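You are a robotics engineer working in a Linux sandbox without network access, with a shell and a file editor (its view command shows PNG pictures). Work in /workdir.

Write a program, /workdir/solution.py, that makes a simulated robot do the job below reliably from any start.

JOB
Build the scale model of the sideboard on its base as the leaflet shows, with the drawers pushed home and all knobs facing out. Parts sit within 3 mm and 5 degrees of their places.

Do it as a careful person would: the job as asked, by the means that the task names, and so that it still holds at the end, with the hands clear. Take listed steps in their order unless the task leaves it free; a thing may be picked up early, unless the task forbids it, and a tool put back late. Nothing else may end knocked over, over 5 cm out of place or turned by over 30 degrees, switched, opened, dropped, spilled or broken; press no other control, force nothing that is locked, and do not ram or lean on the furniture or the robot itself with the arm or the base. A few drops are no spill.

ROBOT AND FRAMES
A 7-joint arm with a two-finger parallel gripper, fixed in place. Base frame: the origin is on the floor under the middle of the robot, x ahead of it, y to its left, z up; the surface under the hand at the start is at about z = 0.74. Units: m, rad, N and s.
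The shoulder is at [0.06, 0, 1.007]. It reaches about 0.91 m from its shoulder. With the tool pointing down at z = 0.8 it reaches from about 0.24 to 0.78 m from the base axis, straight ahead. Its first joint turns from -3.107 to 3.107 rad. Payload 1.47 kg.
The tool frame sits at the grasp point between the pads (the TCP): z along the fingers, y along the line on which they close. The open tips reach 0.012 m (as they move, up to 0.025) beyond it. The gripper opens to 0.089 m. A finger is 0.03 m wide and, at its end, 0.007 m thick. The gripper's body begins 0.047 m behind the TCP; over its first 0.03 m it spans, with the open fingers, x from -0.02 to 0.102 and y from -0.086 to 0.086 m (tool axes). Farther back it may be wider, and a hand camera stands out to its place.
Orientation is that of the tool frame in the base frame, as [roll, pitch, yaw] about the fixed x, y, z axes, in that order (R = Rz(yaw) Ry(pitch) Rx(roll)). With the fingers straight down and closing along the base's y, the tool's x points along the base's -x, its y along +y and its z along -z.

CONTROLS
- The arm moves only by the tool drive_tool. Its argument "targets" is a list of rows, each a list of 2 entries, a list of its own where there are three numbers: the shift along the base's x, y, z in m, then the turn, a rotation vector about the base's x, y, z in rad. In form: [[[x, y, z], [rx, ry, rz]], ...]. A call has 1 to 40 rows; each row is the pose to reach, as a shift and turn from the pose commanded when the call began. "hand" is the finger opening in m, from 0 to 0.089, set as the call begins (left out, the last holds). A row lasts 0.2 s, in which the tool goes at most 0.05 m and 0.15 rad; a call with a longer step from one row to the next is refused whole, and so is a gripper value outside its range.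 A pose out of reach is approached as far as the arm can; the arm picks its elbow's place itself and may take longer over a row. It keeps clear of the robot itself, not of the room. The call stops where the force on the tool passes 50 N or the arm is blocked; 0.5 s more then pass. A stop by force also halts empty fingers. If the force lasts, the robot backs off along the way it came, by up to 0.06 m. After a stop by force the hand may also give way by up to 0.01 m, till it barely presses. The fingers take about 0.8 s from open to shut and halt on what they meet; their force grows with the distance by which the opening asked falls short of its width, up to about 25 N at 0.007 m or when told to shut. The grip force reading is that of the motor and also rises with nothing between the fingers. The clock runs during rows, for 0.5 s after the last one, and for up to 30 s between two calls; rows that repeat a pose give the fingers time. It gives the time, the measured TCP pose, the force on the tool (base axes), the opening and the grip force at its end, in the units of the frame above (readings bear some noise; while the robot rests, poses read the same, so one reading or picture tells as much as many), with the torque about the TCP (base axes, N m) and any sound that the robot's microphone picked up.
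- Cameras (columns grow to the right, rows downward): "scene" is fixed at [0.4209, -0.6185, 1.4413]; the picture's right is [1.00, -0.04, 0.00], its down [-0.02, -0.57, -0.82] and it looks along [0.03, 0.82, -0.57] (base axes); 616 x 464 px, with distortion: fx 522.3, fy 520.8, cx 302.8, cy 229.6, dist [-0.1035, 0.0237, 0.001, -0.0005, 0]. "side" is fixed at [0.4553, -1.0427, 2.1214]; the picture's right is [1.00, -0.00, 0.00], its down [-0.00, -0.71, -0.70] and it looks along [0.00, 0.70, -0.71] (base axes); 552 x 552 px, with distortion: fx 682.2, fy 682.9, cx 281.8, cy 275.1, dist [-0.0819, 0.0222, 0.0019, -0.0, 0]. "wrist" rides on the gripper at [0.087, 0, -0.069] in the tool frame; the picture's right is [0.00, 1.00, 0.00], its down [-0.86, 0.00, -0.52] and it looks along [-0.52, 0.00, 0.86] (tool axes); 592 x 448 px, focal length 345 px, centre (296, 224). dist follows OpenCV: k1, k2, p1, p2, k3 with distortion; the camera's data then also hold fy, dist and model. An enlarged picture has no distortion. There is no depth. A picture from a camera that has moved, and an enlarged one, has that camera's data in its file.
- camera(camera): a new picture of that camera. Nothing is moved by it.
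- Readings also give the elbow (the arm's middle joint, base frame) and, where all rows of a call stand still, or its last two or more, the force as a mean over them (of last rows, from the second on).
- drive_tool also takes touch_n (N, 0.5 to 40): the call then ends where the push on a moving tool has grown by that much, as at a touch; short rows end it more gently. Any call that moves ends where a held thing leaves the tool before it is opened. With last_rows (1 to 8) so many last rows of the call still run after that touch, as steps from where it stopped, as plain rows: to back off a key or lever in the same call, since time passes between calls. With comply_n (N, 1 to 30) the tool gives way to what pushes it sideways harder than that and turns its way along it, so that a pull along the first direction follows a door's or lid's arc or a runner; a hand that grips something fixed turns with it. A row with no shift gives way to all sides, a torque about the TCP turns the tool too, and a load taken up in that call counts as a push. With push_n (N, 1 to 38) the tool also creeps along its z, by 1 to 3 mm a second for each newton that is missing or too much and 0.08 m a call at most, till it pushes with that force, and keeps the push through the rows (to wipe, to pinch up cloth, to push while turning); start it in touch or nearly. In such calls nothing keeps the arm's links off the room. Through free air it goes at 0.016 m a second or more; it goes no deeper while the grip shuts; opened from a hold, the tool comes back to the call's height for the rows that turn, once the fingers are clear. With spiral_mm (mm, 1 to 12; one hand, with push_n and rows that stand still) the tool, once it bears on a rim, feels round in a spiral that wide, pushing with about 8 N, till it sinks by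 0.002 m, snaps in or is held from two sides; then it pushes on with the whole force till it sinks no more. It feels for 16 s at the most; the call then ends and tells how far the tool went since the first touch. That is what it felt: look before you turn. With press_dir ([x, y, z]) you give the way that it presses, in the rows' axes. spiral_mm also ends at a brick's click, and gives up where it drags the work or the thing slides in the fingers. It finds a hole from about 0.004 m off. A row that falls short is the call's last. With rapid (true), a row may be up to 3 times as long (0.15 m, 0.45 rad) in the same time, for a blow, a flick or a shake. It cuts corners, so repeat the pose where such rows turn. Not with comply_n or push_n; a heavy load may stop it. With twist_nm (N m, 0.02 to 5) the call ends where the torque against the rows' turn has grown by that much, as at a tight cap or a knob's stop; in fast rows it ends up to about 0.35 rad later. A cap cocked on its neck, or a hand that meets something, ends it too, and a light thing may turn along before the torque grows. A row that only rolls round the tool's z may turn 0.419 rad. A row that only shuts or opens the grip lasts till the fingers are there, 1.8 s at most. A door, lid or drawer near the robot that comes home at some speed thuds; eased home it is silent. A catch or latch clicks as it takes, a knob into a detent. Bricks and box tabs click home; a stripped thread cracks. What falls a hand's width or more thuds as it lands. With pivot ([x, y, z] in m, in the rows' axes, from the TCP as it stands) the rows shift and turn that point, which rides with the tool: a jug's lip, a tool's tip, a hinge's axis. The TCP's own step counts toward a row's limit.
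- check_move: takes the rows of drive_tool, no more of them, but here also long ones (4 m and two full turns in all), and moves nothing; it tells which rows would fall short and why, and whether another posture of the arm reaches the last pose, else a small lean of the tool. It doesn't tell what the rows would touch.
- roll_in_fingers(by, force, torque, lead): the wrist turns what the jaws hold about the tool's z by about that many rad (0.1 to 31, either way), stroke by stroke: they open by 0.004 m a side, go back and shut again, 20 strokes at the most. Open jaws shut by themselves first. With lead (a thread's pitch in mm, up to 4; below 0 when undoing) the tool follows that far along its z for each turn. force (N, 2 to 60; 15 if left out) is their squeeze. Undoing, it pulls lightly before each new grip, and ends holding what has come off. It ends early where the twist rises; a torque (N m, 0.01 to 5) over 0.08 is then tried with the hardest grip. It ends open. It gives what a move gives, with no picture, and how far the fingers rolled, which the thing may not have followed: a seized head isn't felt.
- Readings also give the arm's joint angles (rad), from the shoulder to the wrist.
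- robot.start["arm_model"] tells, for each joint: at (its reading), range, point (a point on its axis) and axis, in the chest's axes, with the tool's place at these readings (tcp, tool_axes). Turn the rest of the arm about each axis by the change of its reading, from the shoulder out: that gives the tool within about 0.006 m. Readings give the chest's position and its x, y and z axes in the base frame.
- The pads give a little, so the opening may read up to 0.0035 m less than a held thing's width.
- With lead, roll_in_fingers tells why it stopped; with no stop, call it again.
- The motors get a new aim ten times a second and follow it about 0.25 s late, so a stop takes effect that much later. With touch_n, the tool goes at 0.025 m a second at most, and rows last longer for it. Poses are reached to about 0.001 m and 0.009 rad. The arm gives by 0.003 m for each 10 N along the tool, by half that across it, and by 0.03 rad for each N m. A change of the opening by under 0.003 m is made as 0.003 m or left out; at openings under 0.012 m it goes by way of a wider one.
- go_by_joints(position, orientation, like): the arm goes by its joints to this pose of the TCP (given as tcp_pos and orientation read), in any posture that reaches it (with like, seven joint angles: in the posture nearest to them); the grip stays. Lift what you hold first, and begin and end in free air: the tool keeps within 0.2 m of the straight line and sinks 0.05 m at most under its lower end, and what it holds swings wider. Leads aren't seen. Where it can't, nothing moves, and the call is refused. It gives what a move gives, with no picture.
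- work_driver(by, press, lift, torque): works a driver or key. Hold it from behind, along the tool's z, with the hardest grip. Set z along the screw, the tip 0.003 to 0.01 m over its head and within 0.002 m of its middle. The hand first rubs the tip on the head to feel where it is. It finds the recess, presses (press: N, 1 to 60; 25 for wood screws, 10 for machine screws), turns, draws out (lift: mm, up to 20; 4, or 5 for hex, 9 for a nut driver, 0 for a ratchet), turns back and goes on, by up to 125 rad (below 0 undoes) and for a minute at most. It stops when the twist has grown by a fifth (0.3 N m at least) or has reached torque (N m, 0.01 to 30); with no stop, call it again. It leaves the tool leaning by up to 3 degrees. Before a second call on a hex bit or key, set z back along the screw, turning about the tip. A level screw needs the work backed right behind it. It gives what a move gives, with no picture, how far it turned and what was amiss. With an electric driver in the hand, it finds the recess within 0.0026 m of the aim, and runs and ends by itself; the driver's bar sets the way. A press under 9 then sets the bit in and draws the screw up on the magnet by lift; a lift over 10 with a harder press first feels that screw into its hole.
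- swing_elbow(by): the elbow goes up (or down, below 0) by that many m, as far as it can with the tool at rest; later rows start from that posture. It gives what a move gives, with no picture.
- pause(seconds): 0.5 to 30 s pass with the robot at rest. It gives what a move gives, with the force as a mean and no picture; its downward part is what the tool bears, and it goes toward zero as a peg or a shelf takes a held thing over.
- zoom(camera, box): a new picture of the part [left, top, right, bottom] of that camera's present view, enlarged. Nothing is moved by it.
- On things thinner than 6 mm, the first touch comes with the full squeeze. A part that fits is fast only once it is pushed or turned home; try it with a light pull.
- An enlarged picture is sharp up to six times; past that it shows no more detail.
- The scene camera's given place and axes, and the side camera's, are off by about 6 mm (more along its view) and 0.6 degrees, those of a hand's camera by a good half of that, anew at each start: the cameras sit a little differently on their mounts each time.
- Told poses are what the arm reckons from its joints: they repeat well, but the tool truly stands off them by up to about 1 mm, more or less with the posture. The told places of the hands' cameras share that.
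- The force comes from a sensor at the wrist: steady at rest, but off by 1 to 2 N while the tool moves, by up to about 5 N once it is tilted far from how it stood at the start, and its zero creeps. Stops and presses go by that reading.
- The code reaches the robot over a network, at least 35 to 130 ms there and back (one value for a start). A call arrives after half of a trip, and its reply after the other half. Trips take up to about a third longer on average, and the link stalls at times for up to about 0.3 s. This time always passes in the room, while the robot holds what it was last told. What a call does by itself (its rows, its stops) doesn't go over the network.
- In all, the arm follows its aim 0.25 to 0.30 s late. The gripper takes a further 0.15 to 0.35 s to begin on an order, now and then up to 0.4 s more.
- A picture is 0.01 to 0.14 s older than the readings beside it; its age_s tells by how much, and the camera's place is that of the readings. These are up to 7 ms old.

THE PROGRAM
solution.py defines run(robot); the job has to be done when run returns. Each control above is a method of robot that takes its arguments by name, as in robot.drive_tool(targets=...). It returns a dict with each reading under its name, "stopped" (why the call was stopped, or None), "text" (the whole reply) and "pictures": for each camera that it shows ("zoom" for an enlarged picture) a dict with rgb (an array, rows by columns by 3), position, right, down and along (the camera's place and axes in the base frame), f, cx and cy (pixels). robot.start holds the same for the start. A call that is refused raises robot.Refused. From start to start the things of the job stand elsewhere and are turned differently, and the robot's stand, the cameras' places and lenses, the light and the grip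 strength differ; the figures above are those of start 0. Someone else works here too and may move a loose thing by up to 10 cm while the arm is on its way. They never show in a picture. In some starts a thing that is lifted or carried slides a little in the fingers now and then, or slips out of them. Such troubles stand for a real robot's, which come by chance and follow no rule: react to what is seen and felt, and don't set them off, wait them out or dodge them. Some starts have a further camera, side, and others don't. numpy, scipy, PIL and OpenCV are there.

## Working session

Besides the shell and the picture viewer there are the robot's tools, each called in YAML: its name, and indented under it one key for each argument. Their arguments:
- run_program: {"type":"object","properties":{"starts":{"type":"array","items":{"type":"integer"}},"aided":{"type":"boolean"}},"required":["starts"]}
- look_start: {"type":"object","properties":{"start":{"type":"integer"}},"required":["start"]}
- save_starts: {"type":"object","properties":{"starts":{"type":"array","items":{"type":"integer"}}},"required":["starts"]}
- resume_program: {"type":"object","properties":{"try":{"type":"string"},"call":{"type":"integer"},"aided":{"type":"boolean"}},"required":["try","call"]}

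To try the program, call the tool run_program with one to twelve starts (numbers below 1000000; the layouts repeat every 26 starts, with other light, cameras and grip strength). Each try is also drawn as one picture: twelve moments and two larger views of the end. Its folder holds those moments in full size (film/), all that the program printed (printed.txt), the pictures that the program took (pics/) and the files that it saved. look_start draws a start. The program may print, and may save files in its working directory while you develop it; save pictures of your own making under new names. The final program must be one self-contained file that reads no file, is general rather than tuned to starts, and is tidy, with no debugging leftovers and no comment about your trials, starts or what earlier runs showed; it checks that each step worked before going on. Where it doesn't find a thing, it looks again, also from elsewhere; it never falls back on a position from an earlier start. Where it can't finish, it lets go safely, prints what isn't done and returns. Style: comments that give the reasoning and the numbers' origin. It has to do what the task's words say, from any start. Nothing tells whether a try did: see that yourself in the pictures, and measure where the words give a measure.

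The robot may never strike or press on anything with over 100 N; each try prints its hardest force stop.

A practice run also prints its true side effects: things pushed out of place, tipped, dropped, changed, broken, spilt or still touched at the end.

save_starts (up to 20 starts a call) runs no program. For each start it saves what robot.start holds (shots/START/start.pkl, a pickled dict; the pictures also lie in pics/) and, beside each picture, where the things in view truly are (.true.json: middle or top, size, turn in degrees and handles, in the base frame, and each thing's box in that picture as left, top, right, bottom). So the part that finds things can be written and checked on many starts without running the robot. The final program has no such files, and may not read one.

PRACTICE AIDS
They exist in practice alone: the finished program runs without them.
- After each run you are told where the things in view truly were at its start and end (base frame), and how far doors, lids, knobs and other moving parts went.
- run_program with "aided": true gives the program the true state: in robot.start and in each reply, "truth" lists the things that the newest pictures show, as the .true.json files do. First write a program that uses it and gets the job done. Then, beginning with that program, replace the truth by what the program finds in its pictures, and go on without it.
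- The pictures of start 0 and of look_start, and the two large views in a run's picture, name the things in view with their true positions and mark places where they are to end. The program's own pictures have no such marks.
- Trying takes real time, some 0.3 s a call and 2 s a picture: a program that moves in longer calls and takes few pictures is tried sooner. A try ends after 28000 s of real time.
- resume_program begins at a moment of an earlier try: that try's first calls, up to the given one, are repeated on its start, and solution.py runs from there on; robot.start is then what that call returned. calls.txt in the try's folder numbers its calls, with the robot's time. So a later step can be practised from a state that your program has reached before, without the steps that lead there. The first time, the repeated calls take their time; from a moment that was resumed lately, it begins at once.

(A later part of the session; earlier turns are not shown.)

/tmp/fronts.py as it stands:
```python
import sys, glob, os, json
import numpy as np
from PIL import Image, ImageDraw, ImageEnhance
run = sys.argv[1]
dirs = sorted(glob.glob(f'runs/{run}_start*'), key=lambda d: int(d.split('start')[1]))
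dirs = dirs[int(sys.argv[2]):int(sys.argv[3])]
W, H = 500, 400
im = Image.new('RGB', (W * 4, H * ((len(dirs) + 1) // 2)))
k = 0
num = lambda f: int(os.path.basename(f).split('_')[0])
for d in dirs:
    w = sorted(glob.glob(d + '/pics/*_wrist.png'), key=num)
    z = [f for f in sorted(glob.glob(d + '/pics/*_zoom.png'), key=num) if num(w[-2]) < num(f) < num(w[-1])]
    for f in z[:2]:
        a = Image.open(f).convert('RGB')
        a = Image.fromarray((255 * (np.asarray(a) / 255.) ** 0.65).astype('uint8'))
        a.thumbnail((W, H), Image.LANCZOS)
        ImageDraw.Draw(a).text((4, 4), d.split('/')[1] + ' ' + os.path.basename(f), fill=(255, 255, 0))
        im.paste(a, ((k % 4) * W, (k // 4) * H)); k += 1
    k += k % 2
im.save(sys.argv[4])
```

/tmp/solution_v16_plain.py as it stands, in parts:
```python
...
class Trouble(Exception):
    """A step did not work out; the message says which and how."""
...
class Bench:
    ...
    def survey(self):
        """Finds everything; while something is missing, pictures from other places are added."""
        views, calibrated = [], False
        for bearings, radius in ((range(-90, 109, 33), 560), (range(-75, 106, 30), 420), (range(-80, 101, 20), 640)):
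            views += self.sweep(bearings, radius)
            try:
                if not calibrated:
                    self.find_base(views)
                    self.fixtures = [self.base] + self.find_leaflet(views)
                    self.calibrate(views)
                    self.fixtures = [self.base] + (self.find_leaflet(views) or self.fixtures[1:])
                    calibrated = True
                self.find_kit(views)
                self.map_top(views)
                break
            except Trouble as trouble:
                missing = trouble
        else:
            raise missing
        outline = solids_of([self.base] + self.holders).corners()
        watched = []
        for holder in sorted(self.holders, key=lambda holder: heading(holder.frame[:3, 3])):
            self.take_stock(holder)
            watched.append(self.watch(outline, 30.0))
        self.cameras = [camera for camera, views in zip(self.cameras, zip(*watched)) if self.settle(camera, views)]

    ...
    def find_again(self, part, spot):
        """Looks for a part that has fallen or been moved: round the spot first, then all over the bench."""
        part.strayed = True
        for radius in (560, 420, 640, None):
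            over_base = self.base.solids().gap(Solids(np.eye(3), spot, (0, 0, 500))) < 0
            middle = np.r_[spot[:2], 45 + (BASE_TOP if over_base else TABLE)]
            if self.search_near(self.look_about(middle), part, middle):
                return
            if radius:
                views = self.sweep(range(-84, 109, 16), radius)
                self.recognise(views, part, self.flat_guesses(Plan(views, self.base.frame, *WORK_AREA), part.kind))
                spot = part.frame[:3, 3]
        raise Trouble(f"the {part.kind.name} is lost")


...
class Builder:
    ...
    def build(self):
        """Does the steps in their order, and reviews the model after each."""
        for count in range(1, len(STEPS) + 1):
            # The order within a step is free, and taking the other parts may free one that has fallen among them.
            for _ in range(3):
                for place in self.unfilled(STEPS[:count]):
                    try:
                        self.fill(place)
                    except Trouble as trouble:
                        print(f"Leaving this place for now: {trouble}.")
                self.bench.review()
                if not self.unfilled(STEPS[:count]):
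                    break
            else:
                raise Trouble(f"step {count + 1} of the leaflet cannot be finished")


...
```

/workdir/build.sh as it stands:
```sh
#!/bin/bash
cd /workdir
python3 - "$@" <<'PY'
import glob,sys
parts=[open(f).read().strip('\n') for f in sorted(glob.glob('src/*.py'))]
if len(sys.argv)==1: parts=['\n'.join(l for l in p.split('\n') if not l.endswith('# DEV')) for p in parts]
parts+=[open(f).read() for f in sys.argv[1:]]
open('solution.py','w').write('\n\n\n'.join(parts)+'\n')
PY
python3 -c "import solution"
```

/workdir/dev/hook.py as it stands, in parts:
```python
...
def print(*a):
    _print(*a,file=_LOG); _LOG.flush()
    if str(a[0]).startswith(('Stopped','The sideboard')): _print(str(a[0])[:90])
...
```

View /workdir/runs/067_start3117/film.png

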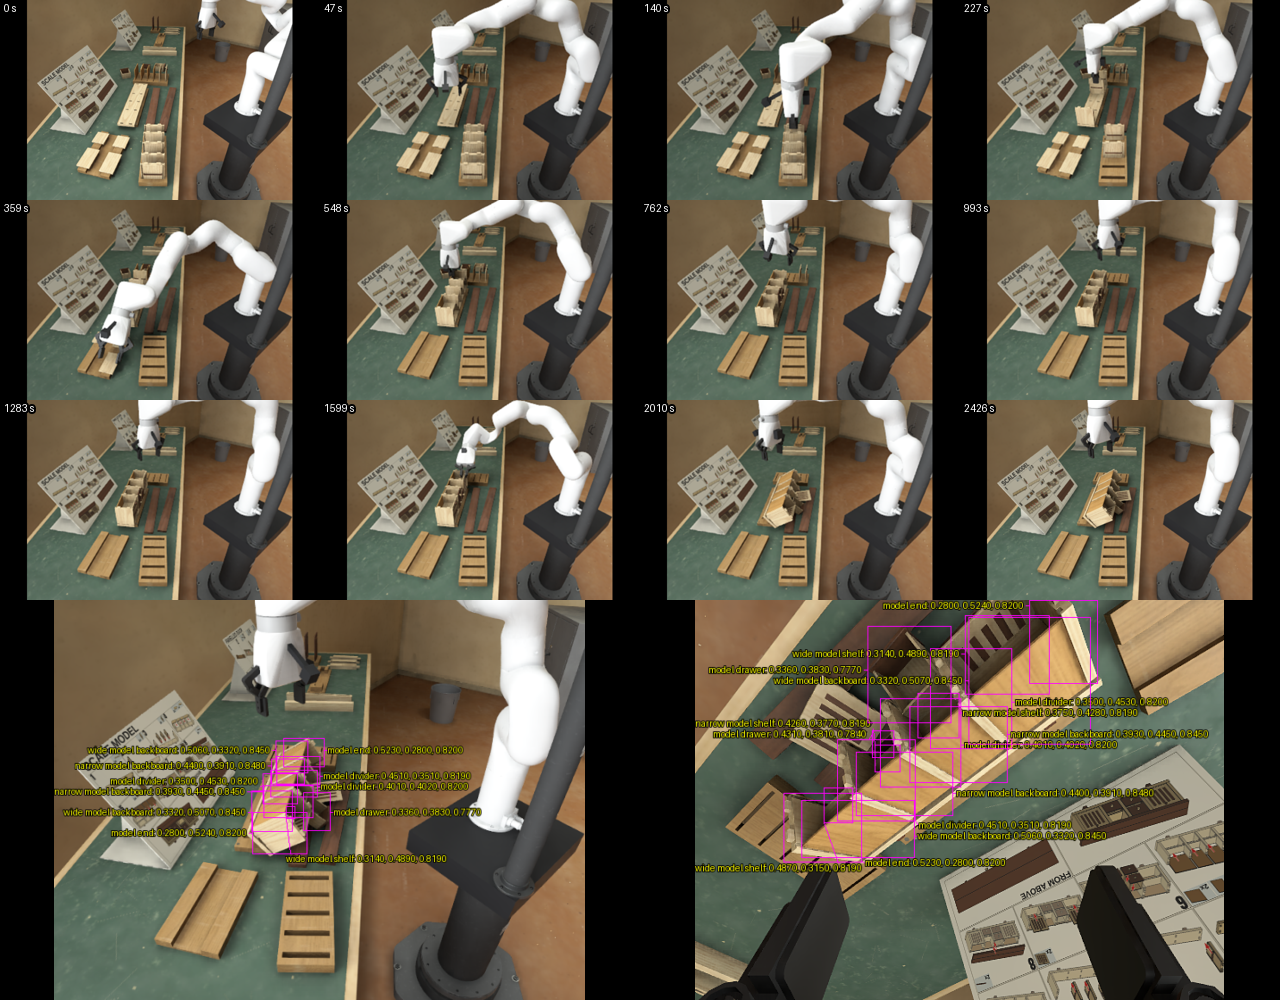

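View /workdir/runs/067_start3111/film.png

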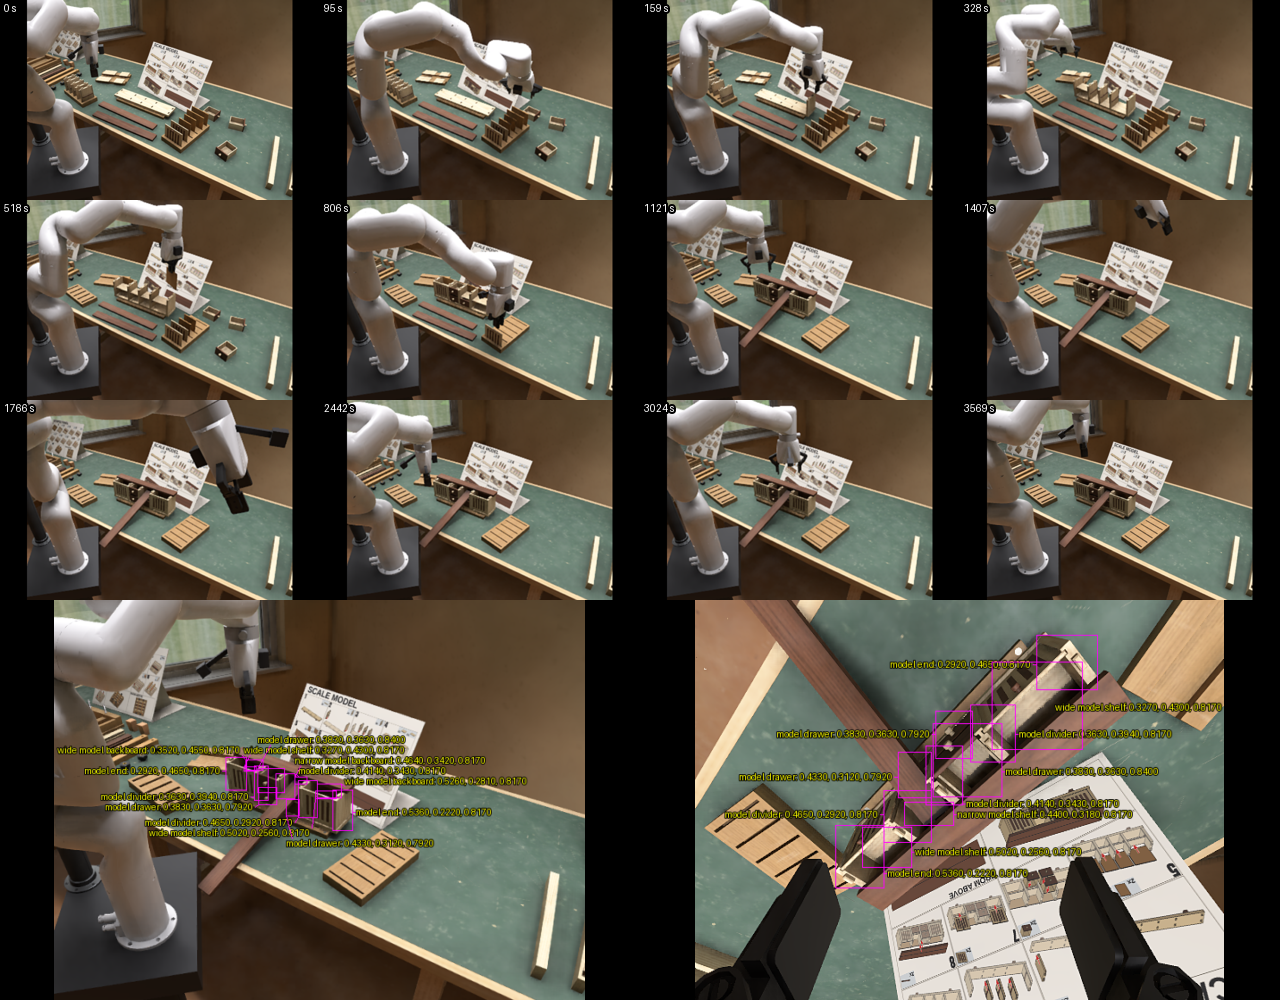

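View /workdir/runs/067_start3105/film.png

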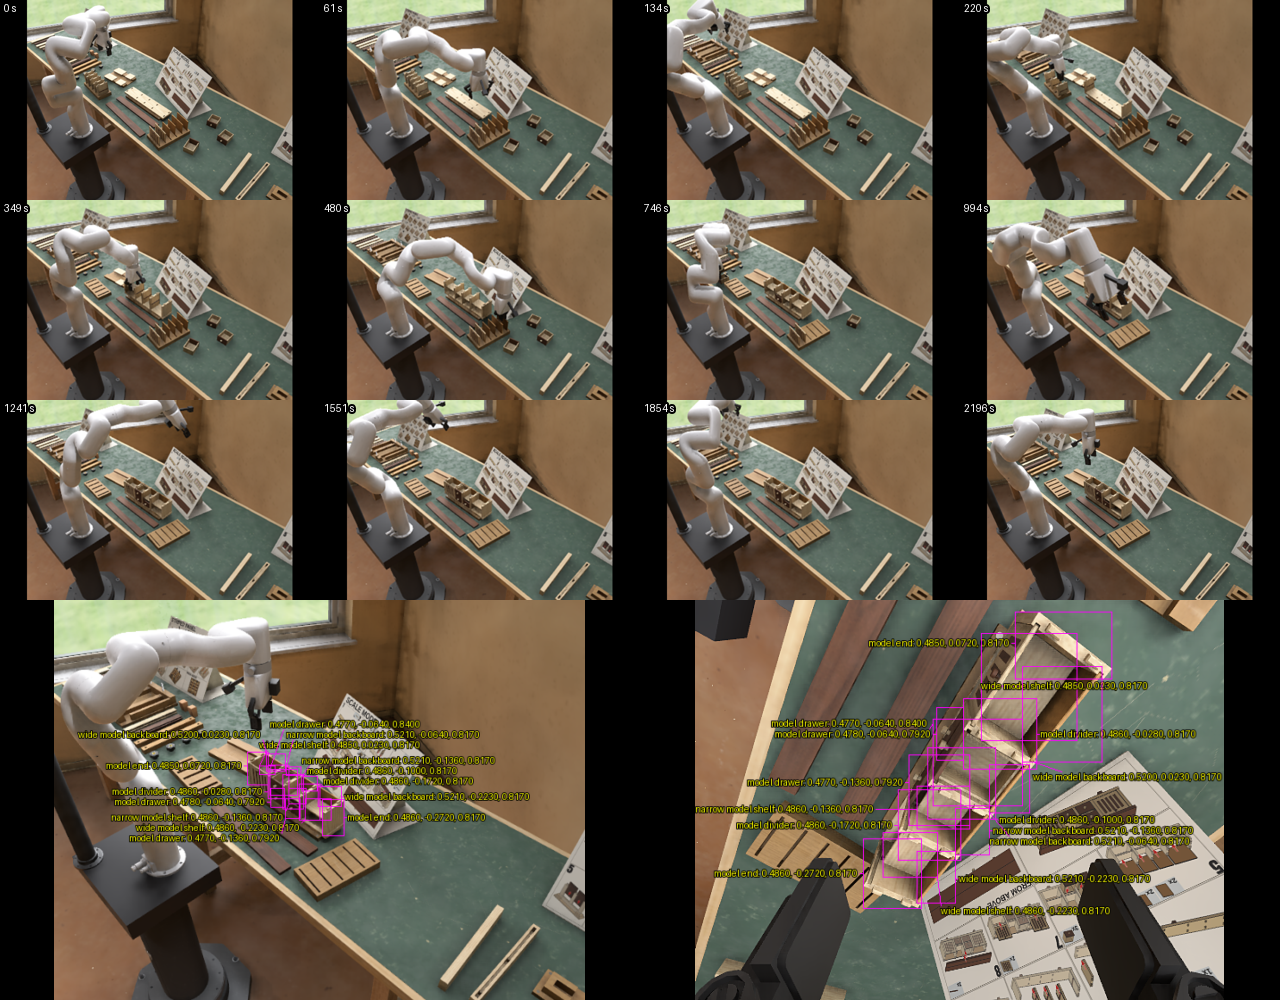

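```bash
cd /workdir && for d in runs/*; do f=$(ls $d/log.txt $d/printed.txt 2>/dev/null); if [ -n "$f" ] && grep -q "is lost" $f; then echo "$d lost=$(cat $f | grep -c 'is lost') built=$(cat $f | grep -c 'sideboard is built')"; fi; done; grep -n "class Trouble" -A3 src/a_geom.py
```

```text
runs/012_start2 lost=4 built=0
runs/012_start4 lost=2 built=0
runs/025_start9 lost=2 built=0
runs/028_start56 lost=2 built=0
runs/029_start56 lost=2 built=0
runs/031_start35 lost=2 built=0
runs/034_start90 lost=2 built=0
runs/035_start111 lost=2 built=0
runs/037_start111 lost=1 built=2
runs/038_start134 lost=8 built=0
runs/048_start167 lost=1 built=0
runs/053_start14 lost=1 built=0
runs/057_start258 lost=1 built=0
runs/058_start263 lost=6 built=0
runs/067_start3105 lost=3 built=0
runs/067_start3111 lost=7 built=0
31:class Trouble(Exception):
32-    """A step did not work out; the message says which and how."""
33-
34-
```

```bash
cd /workdir && cat > /tmp/e.py <<'EOF'
from dev.ed import *
sub(A,'''    """A step did not work out; the message says which and how."""
''','''    """A step did not work out; the message says which and how."""


class Lost(Trouble):
    """A search of the whole bench has not found a part."""
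''')
sub(E_,'raise Trouble(f"the {part.kind.name} is lost")','raise Lost(f"the {part.kind.name} is lost")')
sub(F,'''        """Does the steps in their order, and reviews the model after each."""
''','''        """Does the steps in their order, and reviews the model after each."""
        losses = 0
''')
sub(F,'''                    except Trouble as trouble:
                        print(f"Leaving this place''','''                    except Trouble as trouble:
                        # A second search may show what other parts hid from the first; a third has nothing new.
                        losses += isinstance(trouble, Lost)
                        if losses > 1:
                            raise
                        print(f"Leaving this place''')
EOF
PYTHONPATH=. python3 /tmp/e.py && ./build.sh && diff /tmp/solution_v16_plain.py solution.py; awk 'length>120' solution.py | wc -l; grep -c -E "DEV|pickle|_print" solution.py; cp solution.py /tmp/solution_v17_plain.py; ls runs | grep -c -E "start32[0-9][0-9]"
```

```text
34a35,38
> class Lost(Trouble):
>     """A search of the whole bench has not found a part."""
> 
> 
1636c1640
<         raise Trouble(f"the {part.kind.name} is lost")
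---
>         raise Lost(f"the {part.kind.name} is lost")
2483a2488
>         losses = 0
2490a2496,2499
>                         # A second search may show what other parts hid from the first; a third has nothing new.
>                         losses += isinstance(trouble, Lost)
>                         if losses > 1:
>                             raise
0
0
0
```

run_program:
  starts: [3200,3201,3202,3203,3204,3205,3206,3207,3208,3209]

```text
start 3200: the program ran to its end; ended at 1091 s after 748 calls; force stops 0; side effects: none; picture: runs/068_start3200/film.png
truly, at the start (base frame, m): model end middle [0.07, 0.483, 0.8], turned -36.0 degrees; model divider middle [0.034, 0.51, 0.8], turned -36.0 degrees; model divider middle [0.108, 0.456, 0.8], turned -36.0 degrees; model divider middle [0.182, 0.401, 0.8], turned -36.0 degrees; model end middle [0.145, 0.428, 0.8], turned 144.0 degrees; wide model shelf middle [0.21, 0.569, 0.761], turned -36.0 degrees; wide model backboard middle [0.655, 0.113, 0.793], turned -45.0 degrees; narrow model shelf middle [0.298, 0.505, 0.761], turned -36.0 degrees; narrow model backboard middle [0.602, 0.06, 0.793], turned -45.0 degrees; narrow model shelf middle [0.355, 0.582, 0.761], turned -36.0 degrees; narrow model backboard middle [0.628, 0.087, 0.793], turned -45.0 degrees; wide model shelf middle [0.267, 0.647, 0.761], turned -36.0 degrees; wide model backboard middle [0.682, 0.14, 0.793], turned -45.0 degrees; model drawer middle [0.642, -0.103, 0.76], turned 52.0 degrees; model drawer middle [0.763, 0.189, 0.76], turned -164.0 degrees; model drawer middle [0.766, -0.031, 0.76], turned -100.0 degrees
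truly, at the end (base frame, m): model end middle [0.328, 0.43, 0.817], turned -45.0 degrees; model divider middle [0.5, 0.257, 0.817], turned -45.0 degrees; model divider middle [0.449, 0.308, 0.817], turned -45.0 degrees; model divider middle [0.398, 0.359, 0.817], turned -45.0 degrees; model end middle [0.571, 0.186, 0.817], turned 135.0 degrees; wide model shelf middle [0.363, 0.395, 0.817], turned -45.0 degrees; wide model backboard middle [0.387, 0.42, 0.817], turned -45.0 degrees; narrow model shelf middle [0.475, 0.283, 0.817], turned 135.0 degrees; narrow model backboard middle [0.448, 0.359, 0.817], turned -45.0 degrees; narrow model shelf middle [0.424, 0.333, 0.817], turned -45.0 degrees; narrow model backboard middle [0.499, 0.308, 0.817], turned -45.0 degrees; wide model shelf middle [0.537, 0.221, 0.817], turned -45.0 degrees; wide model backboard middle [0.561, 0.246, 0.817], turned -45.0 degrees; model drawer middle [0.418, 0.327, 0.792], turned -45.0 degrees; model drawer middle [0.418, 0.327, 0.84], turned -46.0 degrees; model drawer middle [0.469, 0.276, 0.792], turned -45.0 degrees
The sideboard is built.

start 3201: the program ran to its end; ended at 898 s after 603 calls; force stops 0; side effects: none; picture: runs/068_start3201/film.png
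truly, at the start (base frame, m): model end middle [0.366, 0.269, 0.8], turned -88.0 degrees; model divider middle [0.365, 0.314, 0.8], turned -88.0 degrees; model divider middle [0.367, 0.222, 0.8], turned -88.0 degrees; model divider middle [0.37, 0.13, 0.8], turned -88.0 degrees; model end middle [0.369, 0.176, 0.8], turned 92.0 degrees; wide model shelf middle [0.554, 0.325, 0.761], turned -113.0 degrees; wide model backboard middle [0.448, -0.391, 0.793], turned -90.0 degrees; narrow model shelf middle [0.512, 0.225, 0.761], turned -113.0 degrees; narrow model backboard middle [0.372, -0.39, 0.793], turned -90.0 degrees; narrow model shelf middle [0.6, 0.187, 0.761], turned -113.0 degrees; narrow model backboard middle [0.41, -0.39, 0.793], turned -90.0 degrees; wide model shelf middle [0.642, 0.288, 0.761], turned -113.0 degrees; wide model backboard middle [0.486, -0.391, 0.793], turned -90.0 degrees; model drawer middle [0.59, -0.359, 0.76], turned 113.0 degrees; model drawer middle [0.442, -0.567, 0.76], turned 73.0 degrees; model drawer middle [0.678, -0.522, 0.76], turned 150.0 degrees
truly, at the end (base frame, m): model end middle [0.486, 0.072, 0.817], turned -90.0 degrees; model divider middle [0.486, -0.172, 0.817], turned -90.0 degrees; model divider middle [0.486, -0.1, 0.817], turned -90.0 degrees; model divider middle [0.486, -0.028, 0.817], turned -90.0 degrees; model end middle [0.486, -0.272, 0.817], turned 90.0 degrees; wide model backboard middle [0.521, 0.023, 0.817], turned -90.0 degrees; narrow model backboard middle [0.521, -0.064, 0.817], turned -90.0 degrees; narrow model shelf middle [0.486, -0.136, 0.817], turned -90.0 degrees; narrow model backboard middle [0.521, -0.136, 0.817], turned -90.0 degrees; wide model shelf middle [0.486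, -0.223, 0.817], turned -90.0 degrees; wide model backboard middle [0.521, -0.223, 0.817], turned -90.0 degrees; model drawer middle [0.477, -0.136, 0.792], turned -90.0 degrees; model drawer middle [0.478, -0.064, 0.792], turned -90.0 degrees; model drawer middle [0.478, -0.064, 0.84], turned -90.0 degrees; striped model door middle [0.446, 0.023, 0.817], turned -90.0 degrees; striped model door middle [0.447, -0.223, 0.817], turned -90.0 degrees
The sideboard is built.

start 3202: the program ran to its end; ended at 1225 s after 748 calls; force stops 0; side effects: none; picture: runs/068_start3202/film.png
truly, at the start (base frame, m): model end middle [0.127, 0.43, 0.8], turned -40.0 degrees; model divider middle [0.092, 0.459, 0.8], turned -40.0 degrees; model divider middle [0.163, 0.4, 0.8], turned -40.0 degrees; model divider middle [0.233, 0.341, 0.8], turned -40.0 degrees; model end middle [0.198, 0.37, 0.8], turned 140.0 degrees; wide model shelf middle [0.263, 0.561, 0.761], turned -38.0 degrees; wide model backboard middle [0.723, 0.036, 0.793], turned -42.0 degrees; narrow model shelf middle [0.349, 0.494, 0.761], turned -38.0 degrees; narrow model backboard middle [0.672, -0.021, 0.793], turned -42.0 degrees; narrow model shelf middle [0.408, 0.57, 0.761], turned -38.0 degrees; narrow model backboard middle [0.698, 0.007, 0.793], turned -42.0 degrees; wide model shelf middle [0.323, 0.637, 0.761], turned -38.0 degrees; wide model backboard middle [0.748, 0.064, 0.793], turned -42.0 degrees; model drawer middle [0.845, -0.051, 0.76], turned 55.0 degrees; model drawer middle [0.713, -0.213, 0.76], turned -38.0 degrees; model drawer middle [0.755, 0.207, 0.76], turned 167.0 degrees
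truly, at the end (base frame, m): model end middle [0.398, 0.359, 0.817], turned -45.0 degrees; model divider middle [0.571, 0.186, 0.817], turned -45.0 degrees; model divider middle [0.52, 0.237, 0.817], turned -45.0 degrees; model divider middle [0.469, 0.288, 0.817], turned -45.0 degrees; model end middle [0.642, 0.116, 0.817], turned 135.0 degrees; wide model shelf middle [0.433, 0.324, 0.817], turned -45.0 degrees; wide model backboard middle [0.458, 0.349, 0.817], turned -45.0 degrees; narrow model shelf middle [0.495, 0.263, 0.817], turned -45.0 degrees; narrow model backboard middle [0.52, 0.288, 0.817], turned 135.0 degrees; narrow model shelf middle [0.546, 0.212, 0.817], turned -45.0 degrees; narrow model backboard middle [0.57, 0.237, 0.817], turned -45.0 degrees; wide model shelf middle [0.607, 0.15, 0.817], turned -45.0 degrees; wide model backboard middle [0.632, 0.175, 0.817], turned -45.0 degrees; model drawer middle [0.489, 0.257, 0.84], turned -45.0 degrees; model drawer middle [0.489, 0.257, 0.792], turned -45.0 degrees; model drawer middle [0.54, 0.206, 0.792], turned -45.0 degrees
Trying again: the part slipped out of the fingers.
Trying again: the drawer is not where it was.
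Trying again: the part slipped out of the fingers.
The sideboard is built.

start 3203: the program ran to its end; ended at 1097 s after 685 calls; force stops 0; side effects: none; picture: runs/068_start3203/film.png
truly, at the start (base frame, m): model end middle [0.352, 0.428, 0.8], turned -82.0 degrees; model divider middle [0.346, 0.473, 0.8], turned -82.0 degrees; model divider middle [0.359, 0.382, 0.8], turned -82.0 degrees; model divider middle [0.371, 0.291, 0.8], turned -82.0 degrees; model end middle [0.365, 0.336, 0.8], turned 98.0 degrees; wide model shelf middle [0.48, 0.398, 0.761], turned -93.0 degrees; wide model backboard middle [0.425, -0.283, 0.793], turned -79.0 degrees; narrow model shelf middle [0.475, 0.29, 0.761], turned -93.0 degrees; narrow model backboard middle [0.351, -0.298, 0.793], turned -79.0 degrees; narrow model shelf middle [0.571, 0.285, 0.761], turned -93.0 degrees; narrow model backboard middle [0.388, -0.291, 0.793], turned -79.0 degrees; wide model shelf middle [0.575, 0.394, 0.761], turned -93.0 degrees; wide model backboard middle [0.463, -0.276, 0.793], turned -79.0 degrees; model drawer middle [0.53, -0.424, 0.76], turned -94.0 degrees; model drawer middle [0.694, -0.338, 0.76], turned 175.0 degrees; model drawer middle [0.324, -0.47, 0.76], turned 15.0 degrees
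truly, at the end (base frame, m): model end middle [0.485, -0.172, 0.817], turned 90.0 degrees; model divider middle [0.485, -0.072, 0.817], turned 90.0 degrees; model divider middle [0.485, 0.0, 0.817], turned -90.0 degrees; model divider middle [0.485, 0.072, 0.817], turned -90.0 degrees; model end middle [0.485, 0.172, 0.817], turned -90.0 degrees; wide model shelf middle [0.486, 0.124, 0.817], turned -90.0 degrees; wide model backboard middle [0.52, 0.123, 0.817], turned -90.0 degrees; narrow model shelf middle [0.486, 0.037, 0.817], turned -90.0 degrees; narrow model backboard middle [0.521, 0.036, 0.817], turned -90.0 degrees; narrow model shelf middle [0.486, -0.035, 0.817], turned -90.0 degrees; narrow model backboard middle [0.52, -0.036, 0.817], turned -90.0 degrees; wide model shelf middle [0.486, -0.123, 0.817], turned -90.0 degrees; wide model backboard middle [0.52, -0.123, 0.817], turned -90.0 degrees; model drawer middle [0.477, 0.037, 0.792], turned -90.0 degrees; model drawer middle [0.477, -0.035, 0.792], turned -90.0 degrees; model drawer middle [0.477, 0.037, 0.84], turned -90.0 degrees
Trying again: the part slipped out of the fingers.
The sideboard is built.

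start 3204: the program ran to its end; ended at 1495 s after 889 calls; force stops 0; side effects: none; picture: runs/068_start3204/film.png
truly, at the start (base frame, m): model end middle [0.023, 0.517, 0.8], turned -38.0 degrees; model divider middle [-0.013, 0.545, 0.8], turned -38.0 degrees; model divider middle [0.059, 0.488, 0.8], turned -38.0 degrees; model divider middle [0.131, 0.431, 0.8], turned -38.0 degrees; model end middle [0.096, 0.46, 0.8], turned 142.0 degrees; wide model shelf middle [0.145, 0.632, 0.761], turned -50.0 degrees; wide model backboard middle [0.619, 0.16, 0.793], turned -49.0 degrees; narrow model shelf middle [0.216, 0.548, 0.761], turned -50.0 degrees; narrow model backboard middle [0.562, 0.109, 0.793], turned -49.0 degrees; narrow model shelf middle [0.289, 0.61, 0.761], turned -50.0 degrees; narrow model backboard middle [0.59, 0.134, 0.793], turned -49.0 degrees; wide model shelf middle [0.219, 0.694, 0.761], turned -50.0 degrees; wide model backboard middle [0.647, 0.185, 0.793], turned -49.0 degrees; model drawer middle [0.904, 0.144, 0.76], turned -4.0 degrees; model drawer middle [0.501, -0.045, 0.76], turned 61.0 degrees; model drawer middle [0.601, 0.334, 0.76], turned -132.0 degrees
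truly, at the end (base frame, m): model end middle [0.293, 0.465, 0.817], turned -45.0 degrees; model divider middle [0.465, 0.292, 0.817], turned -45.0 degrees; model divider middle [0.414, 0.343, 0.817], turned -45.0 degrees; model divider middle [0.363, 0.394, 0.817], turned -45.0 degrees; model end middle [0.536, 0.222, 0.817], turned 135.0 degrees; wide model shelf middle [0.328, 0.43, 0.817], turned -45.0 degrees; wide model backboard middle [0.526, 0.281, 0.817], turned 135.0 degrees; narrow model shelf middle [0.389, 0.369, 0.817], turned -45.0 degrees; narrow model backboard middle [0.465, 0.343, 0.817], turned 135.0 degrees; narrow model shelf middle [0.44, 0.318, 0.817], turned -45.0 degrees; narrow model backboard middle [0.414, 0.394, 0.817], turned 135.0 degrees; wide model shelf middle [0.501, 0.256, 0.817], turned -45.0 degrees; wide model backboard middle [0.352, 0.455, 0.817], turned 135.0 degrees; model drawer middle [0.383, 0.363, 0.84], turned -45.0 degrees; model drawer middle [0.434, 0.312, 0.792], turned -45.0 degrees; model drawer middle [0.383, 0.363, 0.792], turned -45.0 degrees
Trying again: the part slipped out of the fingers.
Trying again: the part slipped out of the fingers.
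Trying again: the part slipped out of the fingers.
Trying again: the top plank is not where it was.
The sideboard is built.

start 3205: the program ran to its end; ended at 985 s after 661 calls; force stops 0; side effects: none; picture: runs/068_start3205/film.png
truly, at the start (base frame, m): model end middle [0.121, 0.438, 0.8], turned -50.0 degrees; model divider middle [0.092, 0.473, 0.8], turned -50.0 degrees; model divider middle [0.151, 0.402, 0.8], turned -50.0 degrees; model divider middle [0.21, 0.332, 0.8], turned -50.0 degrees; model end middle [0.181, 0.367, 0.8], turned 130.0 degrees; wide model shelf middle [0.268, 0.524, 0.761], turned -22.0 degrees; wide model backboard middle [0.712, 0.015, 0.793], turned -41.0 degrees; narrow model shelf middle [0.369, 0.484, 0.761], turned -22.0 degrees; narrow model backboard middle [0.663, -0.042, 0.793], turned -41.0 degrees; narrow model shelf middle [0.405, 0.572, 0.761], turned -22.0 degrees; narrow model backboard middle [0.687, -0.013, 0.793], turned -41.0 degrees; wide model shelf middle [0.304, 0.613, 0.761], turned -22.0 degrees; wide model backboard middle [0.737, 0.044, 0.793], turned -41.0 degrees; model drawer middle [0.744, -0.22, 0.76], turned -116.0 degrees; model drawer middle [0.824, -0.09, 0.76], turned -50.0 degrees; model drawer middle [0.879, 0.041, 0.76], turned 85.0 degrees
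truly, at the end (base frame, m): model end middle [0.399, 0.359, 0.817], turned -45.0 degrees; model divider middle [0.469, 0.288, 0.817], turned -45.0 degrees; model divider middle [0.52, 0.237, 0.817], turned -45.0 degrees; model divider middle [0.571, 0.186, 0.817], turned -45.0 degrees; model end middle [0.642, 0.115, 0.817], turned 135.0 degrees; wide model shelf middle [0.433, 0.325, 0.817], turned -45.0 degrees; wide model backboard middle [0.458, 0.349, 0.817], turned -45.0 degrees; narrow model shelf middle [0.495, 0.263, 0.817], turned -45.0 degrees; narrow model backboard middle [0.52, 0.287, 0.817], turned -45.0 degrees; narrow model shelf middle [0.546, 0.212, 0.817], turned -45.0 degrees; narrow model backboard middle [0.57, 0.236, 0.817], turned -45.0 degrees; wide model shelf middle [0.608, 0.15, 0.817], turned -45.0 degrees; wide model backboard middle [0.632, 0.175, 0.817], turned -45.0 degrees; model drawer middle [0.489, 0.256, 0.792], turned -45.0 degrees; model drawer middle [0.54, 0.206, 0.792], turned -45.0 degrees; model drawer middle [0.489, 0.257, 0.84], turned -45.0 degrees
The sideboard is built.

start 3206: the program ran to its end; ended at 1062 s after 693 calls; force stops 0; side effects: none; picture: runs/068_start3206/film.png
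truly, at the start (base frame, m): model end middle [0.089, 0.427, 0.8], turned -39.0 degrees; model divider middle [0.054, 0.455, 0.8], turned -39.0 degrees; model divider middle [0.126, 0.398, 0.8], turned -39.0 degrees; model divider middle [0.197, 0.34, 0.8], turned -39.0 degrees; model end middle [0.162, 0.369, 0.8], turned 141.0 degrees; wide model shelf middle [0.218, 0.552, 0.761], turned -17.0 degrees; wide model backboard middle [0.711, 0.104, 0.793], turned -50.0 degrees; narrow model shelf middle [0.322, 0.52, 0.761], turned -17.0 degrees; narrow model backboard middle [0.653, 0.055, 0.793], turned -50.0 degrees; narrow model shelf middle [0.349, 0.612, 0.761], turned -17.0 degrees; narrow model backboard middle [0.682, 0.079, 0.793], turned -50.0 degrees; wide model shelf middle [0.245, 0.644, 0.761], turned -17.0 degrees; wide model backboard middle [0.74, 0.129, 0.793], turned -50.0 degrees; model drawer middle [0.838, -0.148, 0.76], turned -49.0 degrees; model drawer middle [0.654, -0.128, 0.76], turned -53.0 degrees; model drawer middle [0.919, 0.13, 0.76], turned -98.0 degrees
truly, at the end (base frame, m): model end middle [0.363, 0.394, 0.817], turned -45.0 degrees; model divider middle [0.536, 0.222, 0.817], turned -45.0 degrees; model divider middle [0.485, 0.273, 0.817], turned -45.0 degrees; model divider middle [0.434, 0.324, 0.817], turned -45.0 degrees; model end middle [0.606, 0.151, 0.817], turned 135.0 degrees; wide model shelf middle [0.398, 0.36, 0.817], turned -45.0 degrees; wide model backboard middle [0.596, 0.211, 0.817], turned 135.0 degrees; narrow model shelf middle [0.46, 0.298, 0.817], turned -45.0 degrees; narrow model backboard middle [0.535, 0.272, 0.817], turned 135.0 degrees; narrow model shelf middle [0.51, 0.248, 0.817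], turned -45.0 degrees; narrow model backboard middle [0.484, 0.323, 0.817], turned 135.0 degrees; wide model shelf middle [0.572, 0.186, 0.817], turned -45.0 degrees; wide model backboard middle [0.422, 0.385, 0.817], turned 135.0 degrees; model drawer middle [0.504, 0.241, 0.792], turned -45.0 degrees; model drawer middle [0.454, 0.292, 0.792], turned -45.0 degrees; model drawer middle [0.453, 0.292, 0.84], turned -45.0 degrees
The sideboard is built.

start 3207: the program ran to its end; ended at 921 s after 608 calls; force stops 0; side effects: none; picture: runs/068_start3207/film.png
truly, at the start (base frame, m): model end middle [0.036, 0.49, 0.8], turned -39.0 degrees; model divider middle [0.001, 0.519, 0.8], turned -39.0 degrees; model divider middle [0.072, 0.461, 0.8], turned -39.0 degrees; model divider middle [0.143, 0.402, 0.8], turned -39.0 degrees; model end middle [0.108, 0.431, 0.8], turned 141.0 degrees; wide model shelf middle [0.097, 0.589, 0.761], turned -43.0 degrees; wide model backboard middle [0.608, 0.067, 0.793], turned -71.0 degrees; narrow model shelf middle [0.177, 0.514, 0.761], turned -43.0 degrees; narrow model backboard middle [0.536, 0.043, 0.793], turned -71.0 degrees; narrow model shelf middle [0.243, 0.584, 0.761], turned -43.0 degrees; narrow model backboard middle [0.572, 0.055, 0.793], turned -71.0 degrees; wide model shelf middle [0.163, 0.659, 0.761], turned -43.0 degrees; wide model backboard middle [0.644, 0.079, 0.793], turned -71.0 degrees; model drawer middle [0.706, -0.098, 0.76], turned -48.0 degrees; model drawer middle [0.724, 0.215, 0.76], turned 132.0 degrees; model drawer middle [0.842, 0.064, 0.76], turned -154.0 degrees
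truly, at the end (base frame, m): model end middle [0.292, 0.465, 0.817], turned -45.0 degrees; model divider middle [0.465, 0.293, 0.817], turned -45.0 degrees; model divider middle [0.414, 0.343, 0.817], turned -45.0 degrees; model divider middle [0.363, 0.394, 0.817], turned -45.0 degrees; model end middle [0.536, 0.222, 0.817], turned 135.0 degrees; wide model shelf middle [0.327, 0.431, 0.817], turned -45.0 degrees; wide model backboard middle [0.526, 0.281, 0.817], turned 135.0 degrees; narrow model shelf middle [0.389, 0.369, 0.817], turned -45.0 degrees; narrow model backboard middle [0.464, 0.343, 0.817], turned 135.0 degrees; narrow model shelf middle [0.439, 0.318, 0.817], turned -45.0 degrees; narrow model backboard middle [0.413, 0.394, 0.817], turned 135.0 degrees; wide model shelf middle [0.501, 0.257, 0.817], turned -45.0 degrees; wide model backboard middle [0.351, 0.455, 0.817], turned 135.0 degrees; model drawer middle [0.383, 0.363, 0.792], turned -45.0 degrees; model drawer middle [0.433, 0.312, 0.792], turned -45.0 degrees; model drawer middle [0.383, 0.363, 0.84], turned -45.0 degrees
The sideboard is built.

start 3208: the program ran to its end; ended at 1273 s after 571 calls; force stops 0; side effects: none; picture: runs/068_start3208/film.png
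truly, at the start (base frame, m): model end middle [0.043, 0.585, 0.8], turned -61.0 degrees; model divider middle [0.021, 0.625, 0.8], turned -61.0 degrees; model divider middle [0.065, 0.545, 0.8], turned -61.0 degrees; model divider middle [0.11, 0.464, 0.8], turned -61.0 degrees; model end middle [0.088, 0.504, 0.8], turned 119.0 degrees; wide model shelf middle [0.118, 0.705, 0.761], turned -41.0 degrees; wide model backboard middle [0.613, 0.155, 0.793], turned -56.0 degrees; narrow model shelf middle [0.2, 0.633, 0.761], turned -41.0 degrees; narrow model backboard middle [0.55, 0.112, 0.793], turned -56.0 degrees; narrow model shelf middle [0.263, 0.705, 0.761], turned -41.0 degrees; narrow model backboard middle [0.582, 0.133, 0.793], turned -56.0 degrees; wide model shelf middle [0.181, 0.777, 0.761], turned -41.0 degrees; wide model backboard middle [0.644, 0.176, 0.793], turned -56.0 degrees; model drawer middle [0.698, -0.002, 0.76], turned 132.0 degrees; model drawer middle [0.79, 0.084, 0.76], turned 44.0 degrees; model drawer middle [0.801, 0.342, 0.76], turned -92.0 degrees
truly, at the end (base frame, m): model end middle [0.292, 0.535, 0.817], turned -45.0 degrees; model divider middle [0.114, 0.423, 0.767], turned 119.0 degrees; model divider middle [0.413, 0.414, 0.817], turned -45.0 degrees; model divider middle [0.464, 0.363, 0.817], turned -45.0 degrees; model end middle [0.535, 0.292, 0.817], turned 135.0 degrees; wide model shelf middle [0.118, 0.705, 0.761], turned -41.0 degrees; wide model backboard middle [0.613, 0.155, 0.793], turned -56.0 degrees; narrow model shelf middle [0.2, 0.633, 0.761], turned -41.0 degrees; narrow model backboard middle [0.55, 0.112, 0.793], turned -56.0 degrees; narrow model shelf middle [0.263, 0.705, 0.761],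 turned -41.0 degrees; narrow model backboard middle [0.582, 0.133, 0.793], turned -56.0 degrees; wide model shelf middle [0.181, 0.777, 0.761], turned -41.0 degrees; wide model backboard middle [0.644, 0.176, 0.793], turned -56.0 degrees; model drawer middle [0.698, -0.002, 0.76], turned 132.0 degrees; model drawer middle [0.79, 0.084, 0.76], turned 44.0 degrees; model drawer middle [0.801, 0.342, 0.76], turned -92.0 degrees
Trying again: the part slipped out of the fingers.
Trying again: the divider is another way round than it seemed.
Trying again: the divider is not where it was.
Trying again: the part slipped out of the fingers.
Leaving this place for now: the divider is lost.
Trying again: the divider is not where it was.
Stopped: the divider is lost. Not in place: divider, wide shelf, wide shelf, narrow shelf, narrow shelf, wide backboard, wide backboard, narrow backboard, narrow backboard, drawer, drawer, drawer, door, door, top plank, top plank.

start 3209: the program ran to its end; ended at 1038 s after 689 calls; force stops 0; side effects: none; picture: runs/068_start3209/film.png
truly, at the start (base frame, m): model end middle [0.351, 0.313, 0.8], turned -96.0 degrees; model divider middle [0.356, 0.359, 0.8], turned -96.0 degrees; model divider middle [0.346, 0.267, 0.8], turned -96.0 degrees; model divider middle [0.337, 0.176, 0.8], turned -96.0 degrees; model end middle [0.342, 0.221, 0.8], turned 84.0 degrees; wide model shelf middle [0.492, 0.306, 0.761], turned -84.0 degrees; wide model backboard middle [0.446, -0.392, 0.793], turned -100.0 degrees; narrow model shelf middle [0.503, 0.197, 0.761], turned -84.0 degrees; narrow model backboard middle [0.371, -0.379, 0.793], turned -100.0 degrees; narrow model shelf middle [0.599, 0.207, 0.761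], turned -84.0 degrees; narrow model backboard middle [0.409, -0.385, 0.793], turned -100.0 degrees; wide model shelf middle [0.588, 0.315, 0.761], turned -84.0 degrees; wide model backboard middle [0.483, -0.399, 0.793], turned -100.0 degrees; model drawer middle [0.586, -0.625, 0.76], turned -90.0 degrees; model drawer middle [0.411, -0.53, 0.76], turned 103.0 degrees; model drawer middle [0.645, -0.507, 0.76], turned -78.0 degrees
truly, at the end (base frame, m): model end middle [0.486, 0.072, 0.817], turned -90.0 degrees; model divider middle [0.486, -0.028, 0.817], turned -90.0 degrees; model divider middle [0.486, -0.1, 0.817], turned -90.0 degrees; model divider middle [0.485, -0.172, 0.817], turned -90.0 degrees; model end middle [0.486, -0.272, 0.817], turned 90.0 degrees; wide model shelf middle [0.486, 0.023, 0.817], turned -90.0 degrees; wide model backboard middle [0.521, -0.223, 0.817], turned 90.0 degrees; narrow model shelf middle [0.486, -0.064, 0.817], turned -90.0 degrees; narrow model backboard middle [0.521, -0.136, 0.817], turned 90.0 degrees; narrow model shelf middle [0.486, -0.136, 0.817], turned -90.0 degrees; narrow model backboard middle [0.521, -0.064, 0.817], turned 90.0 degrees; wide model shelf middle [0.486, -0.223, 0.817], turned -90.0 degrees; wide model backboard middle [0.521, 0.024, 0.817], turned 90.0 degrees; model drawer middle [0.477, -0.136, 0.792], turned -91.0 degrees; model drawer middle [0.478, -0.063, 0.792], turned -90.0 degrees; model drawer middle [0.477, -0.063, 0.84], turned -90.0 degrees
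The sideboard is built.
```

```bash
cd /workdir && cmp solution.py /tmp/solution_v17_plain.py && cmp solution.py runs/068_start3209/solution.py && echo same; timeout 20 dev/py /tmp/fronts.py 068 0 10 v/e2.png
```

```text
same
```

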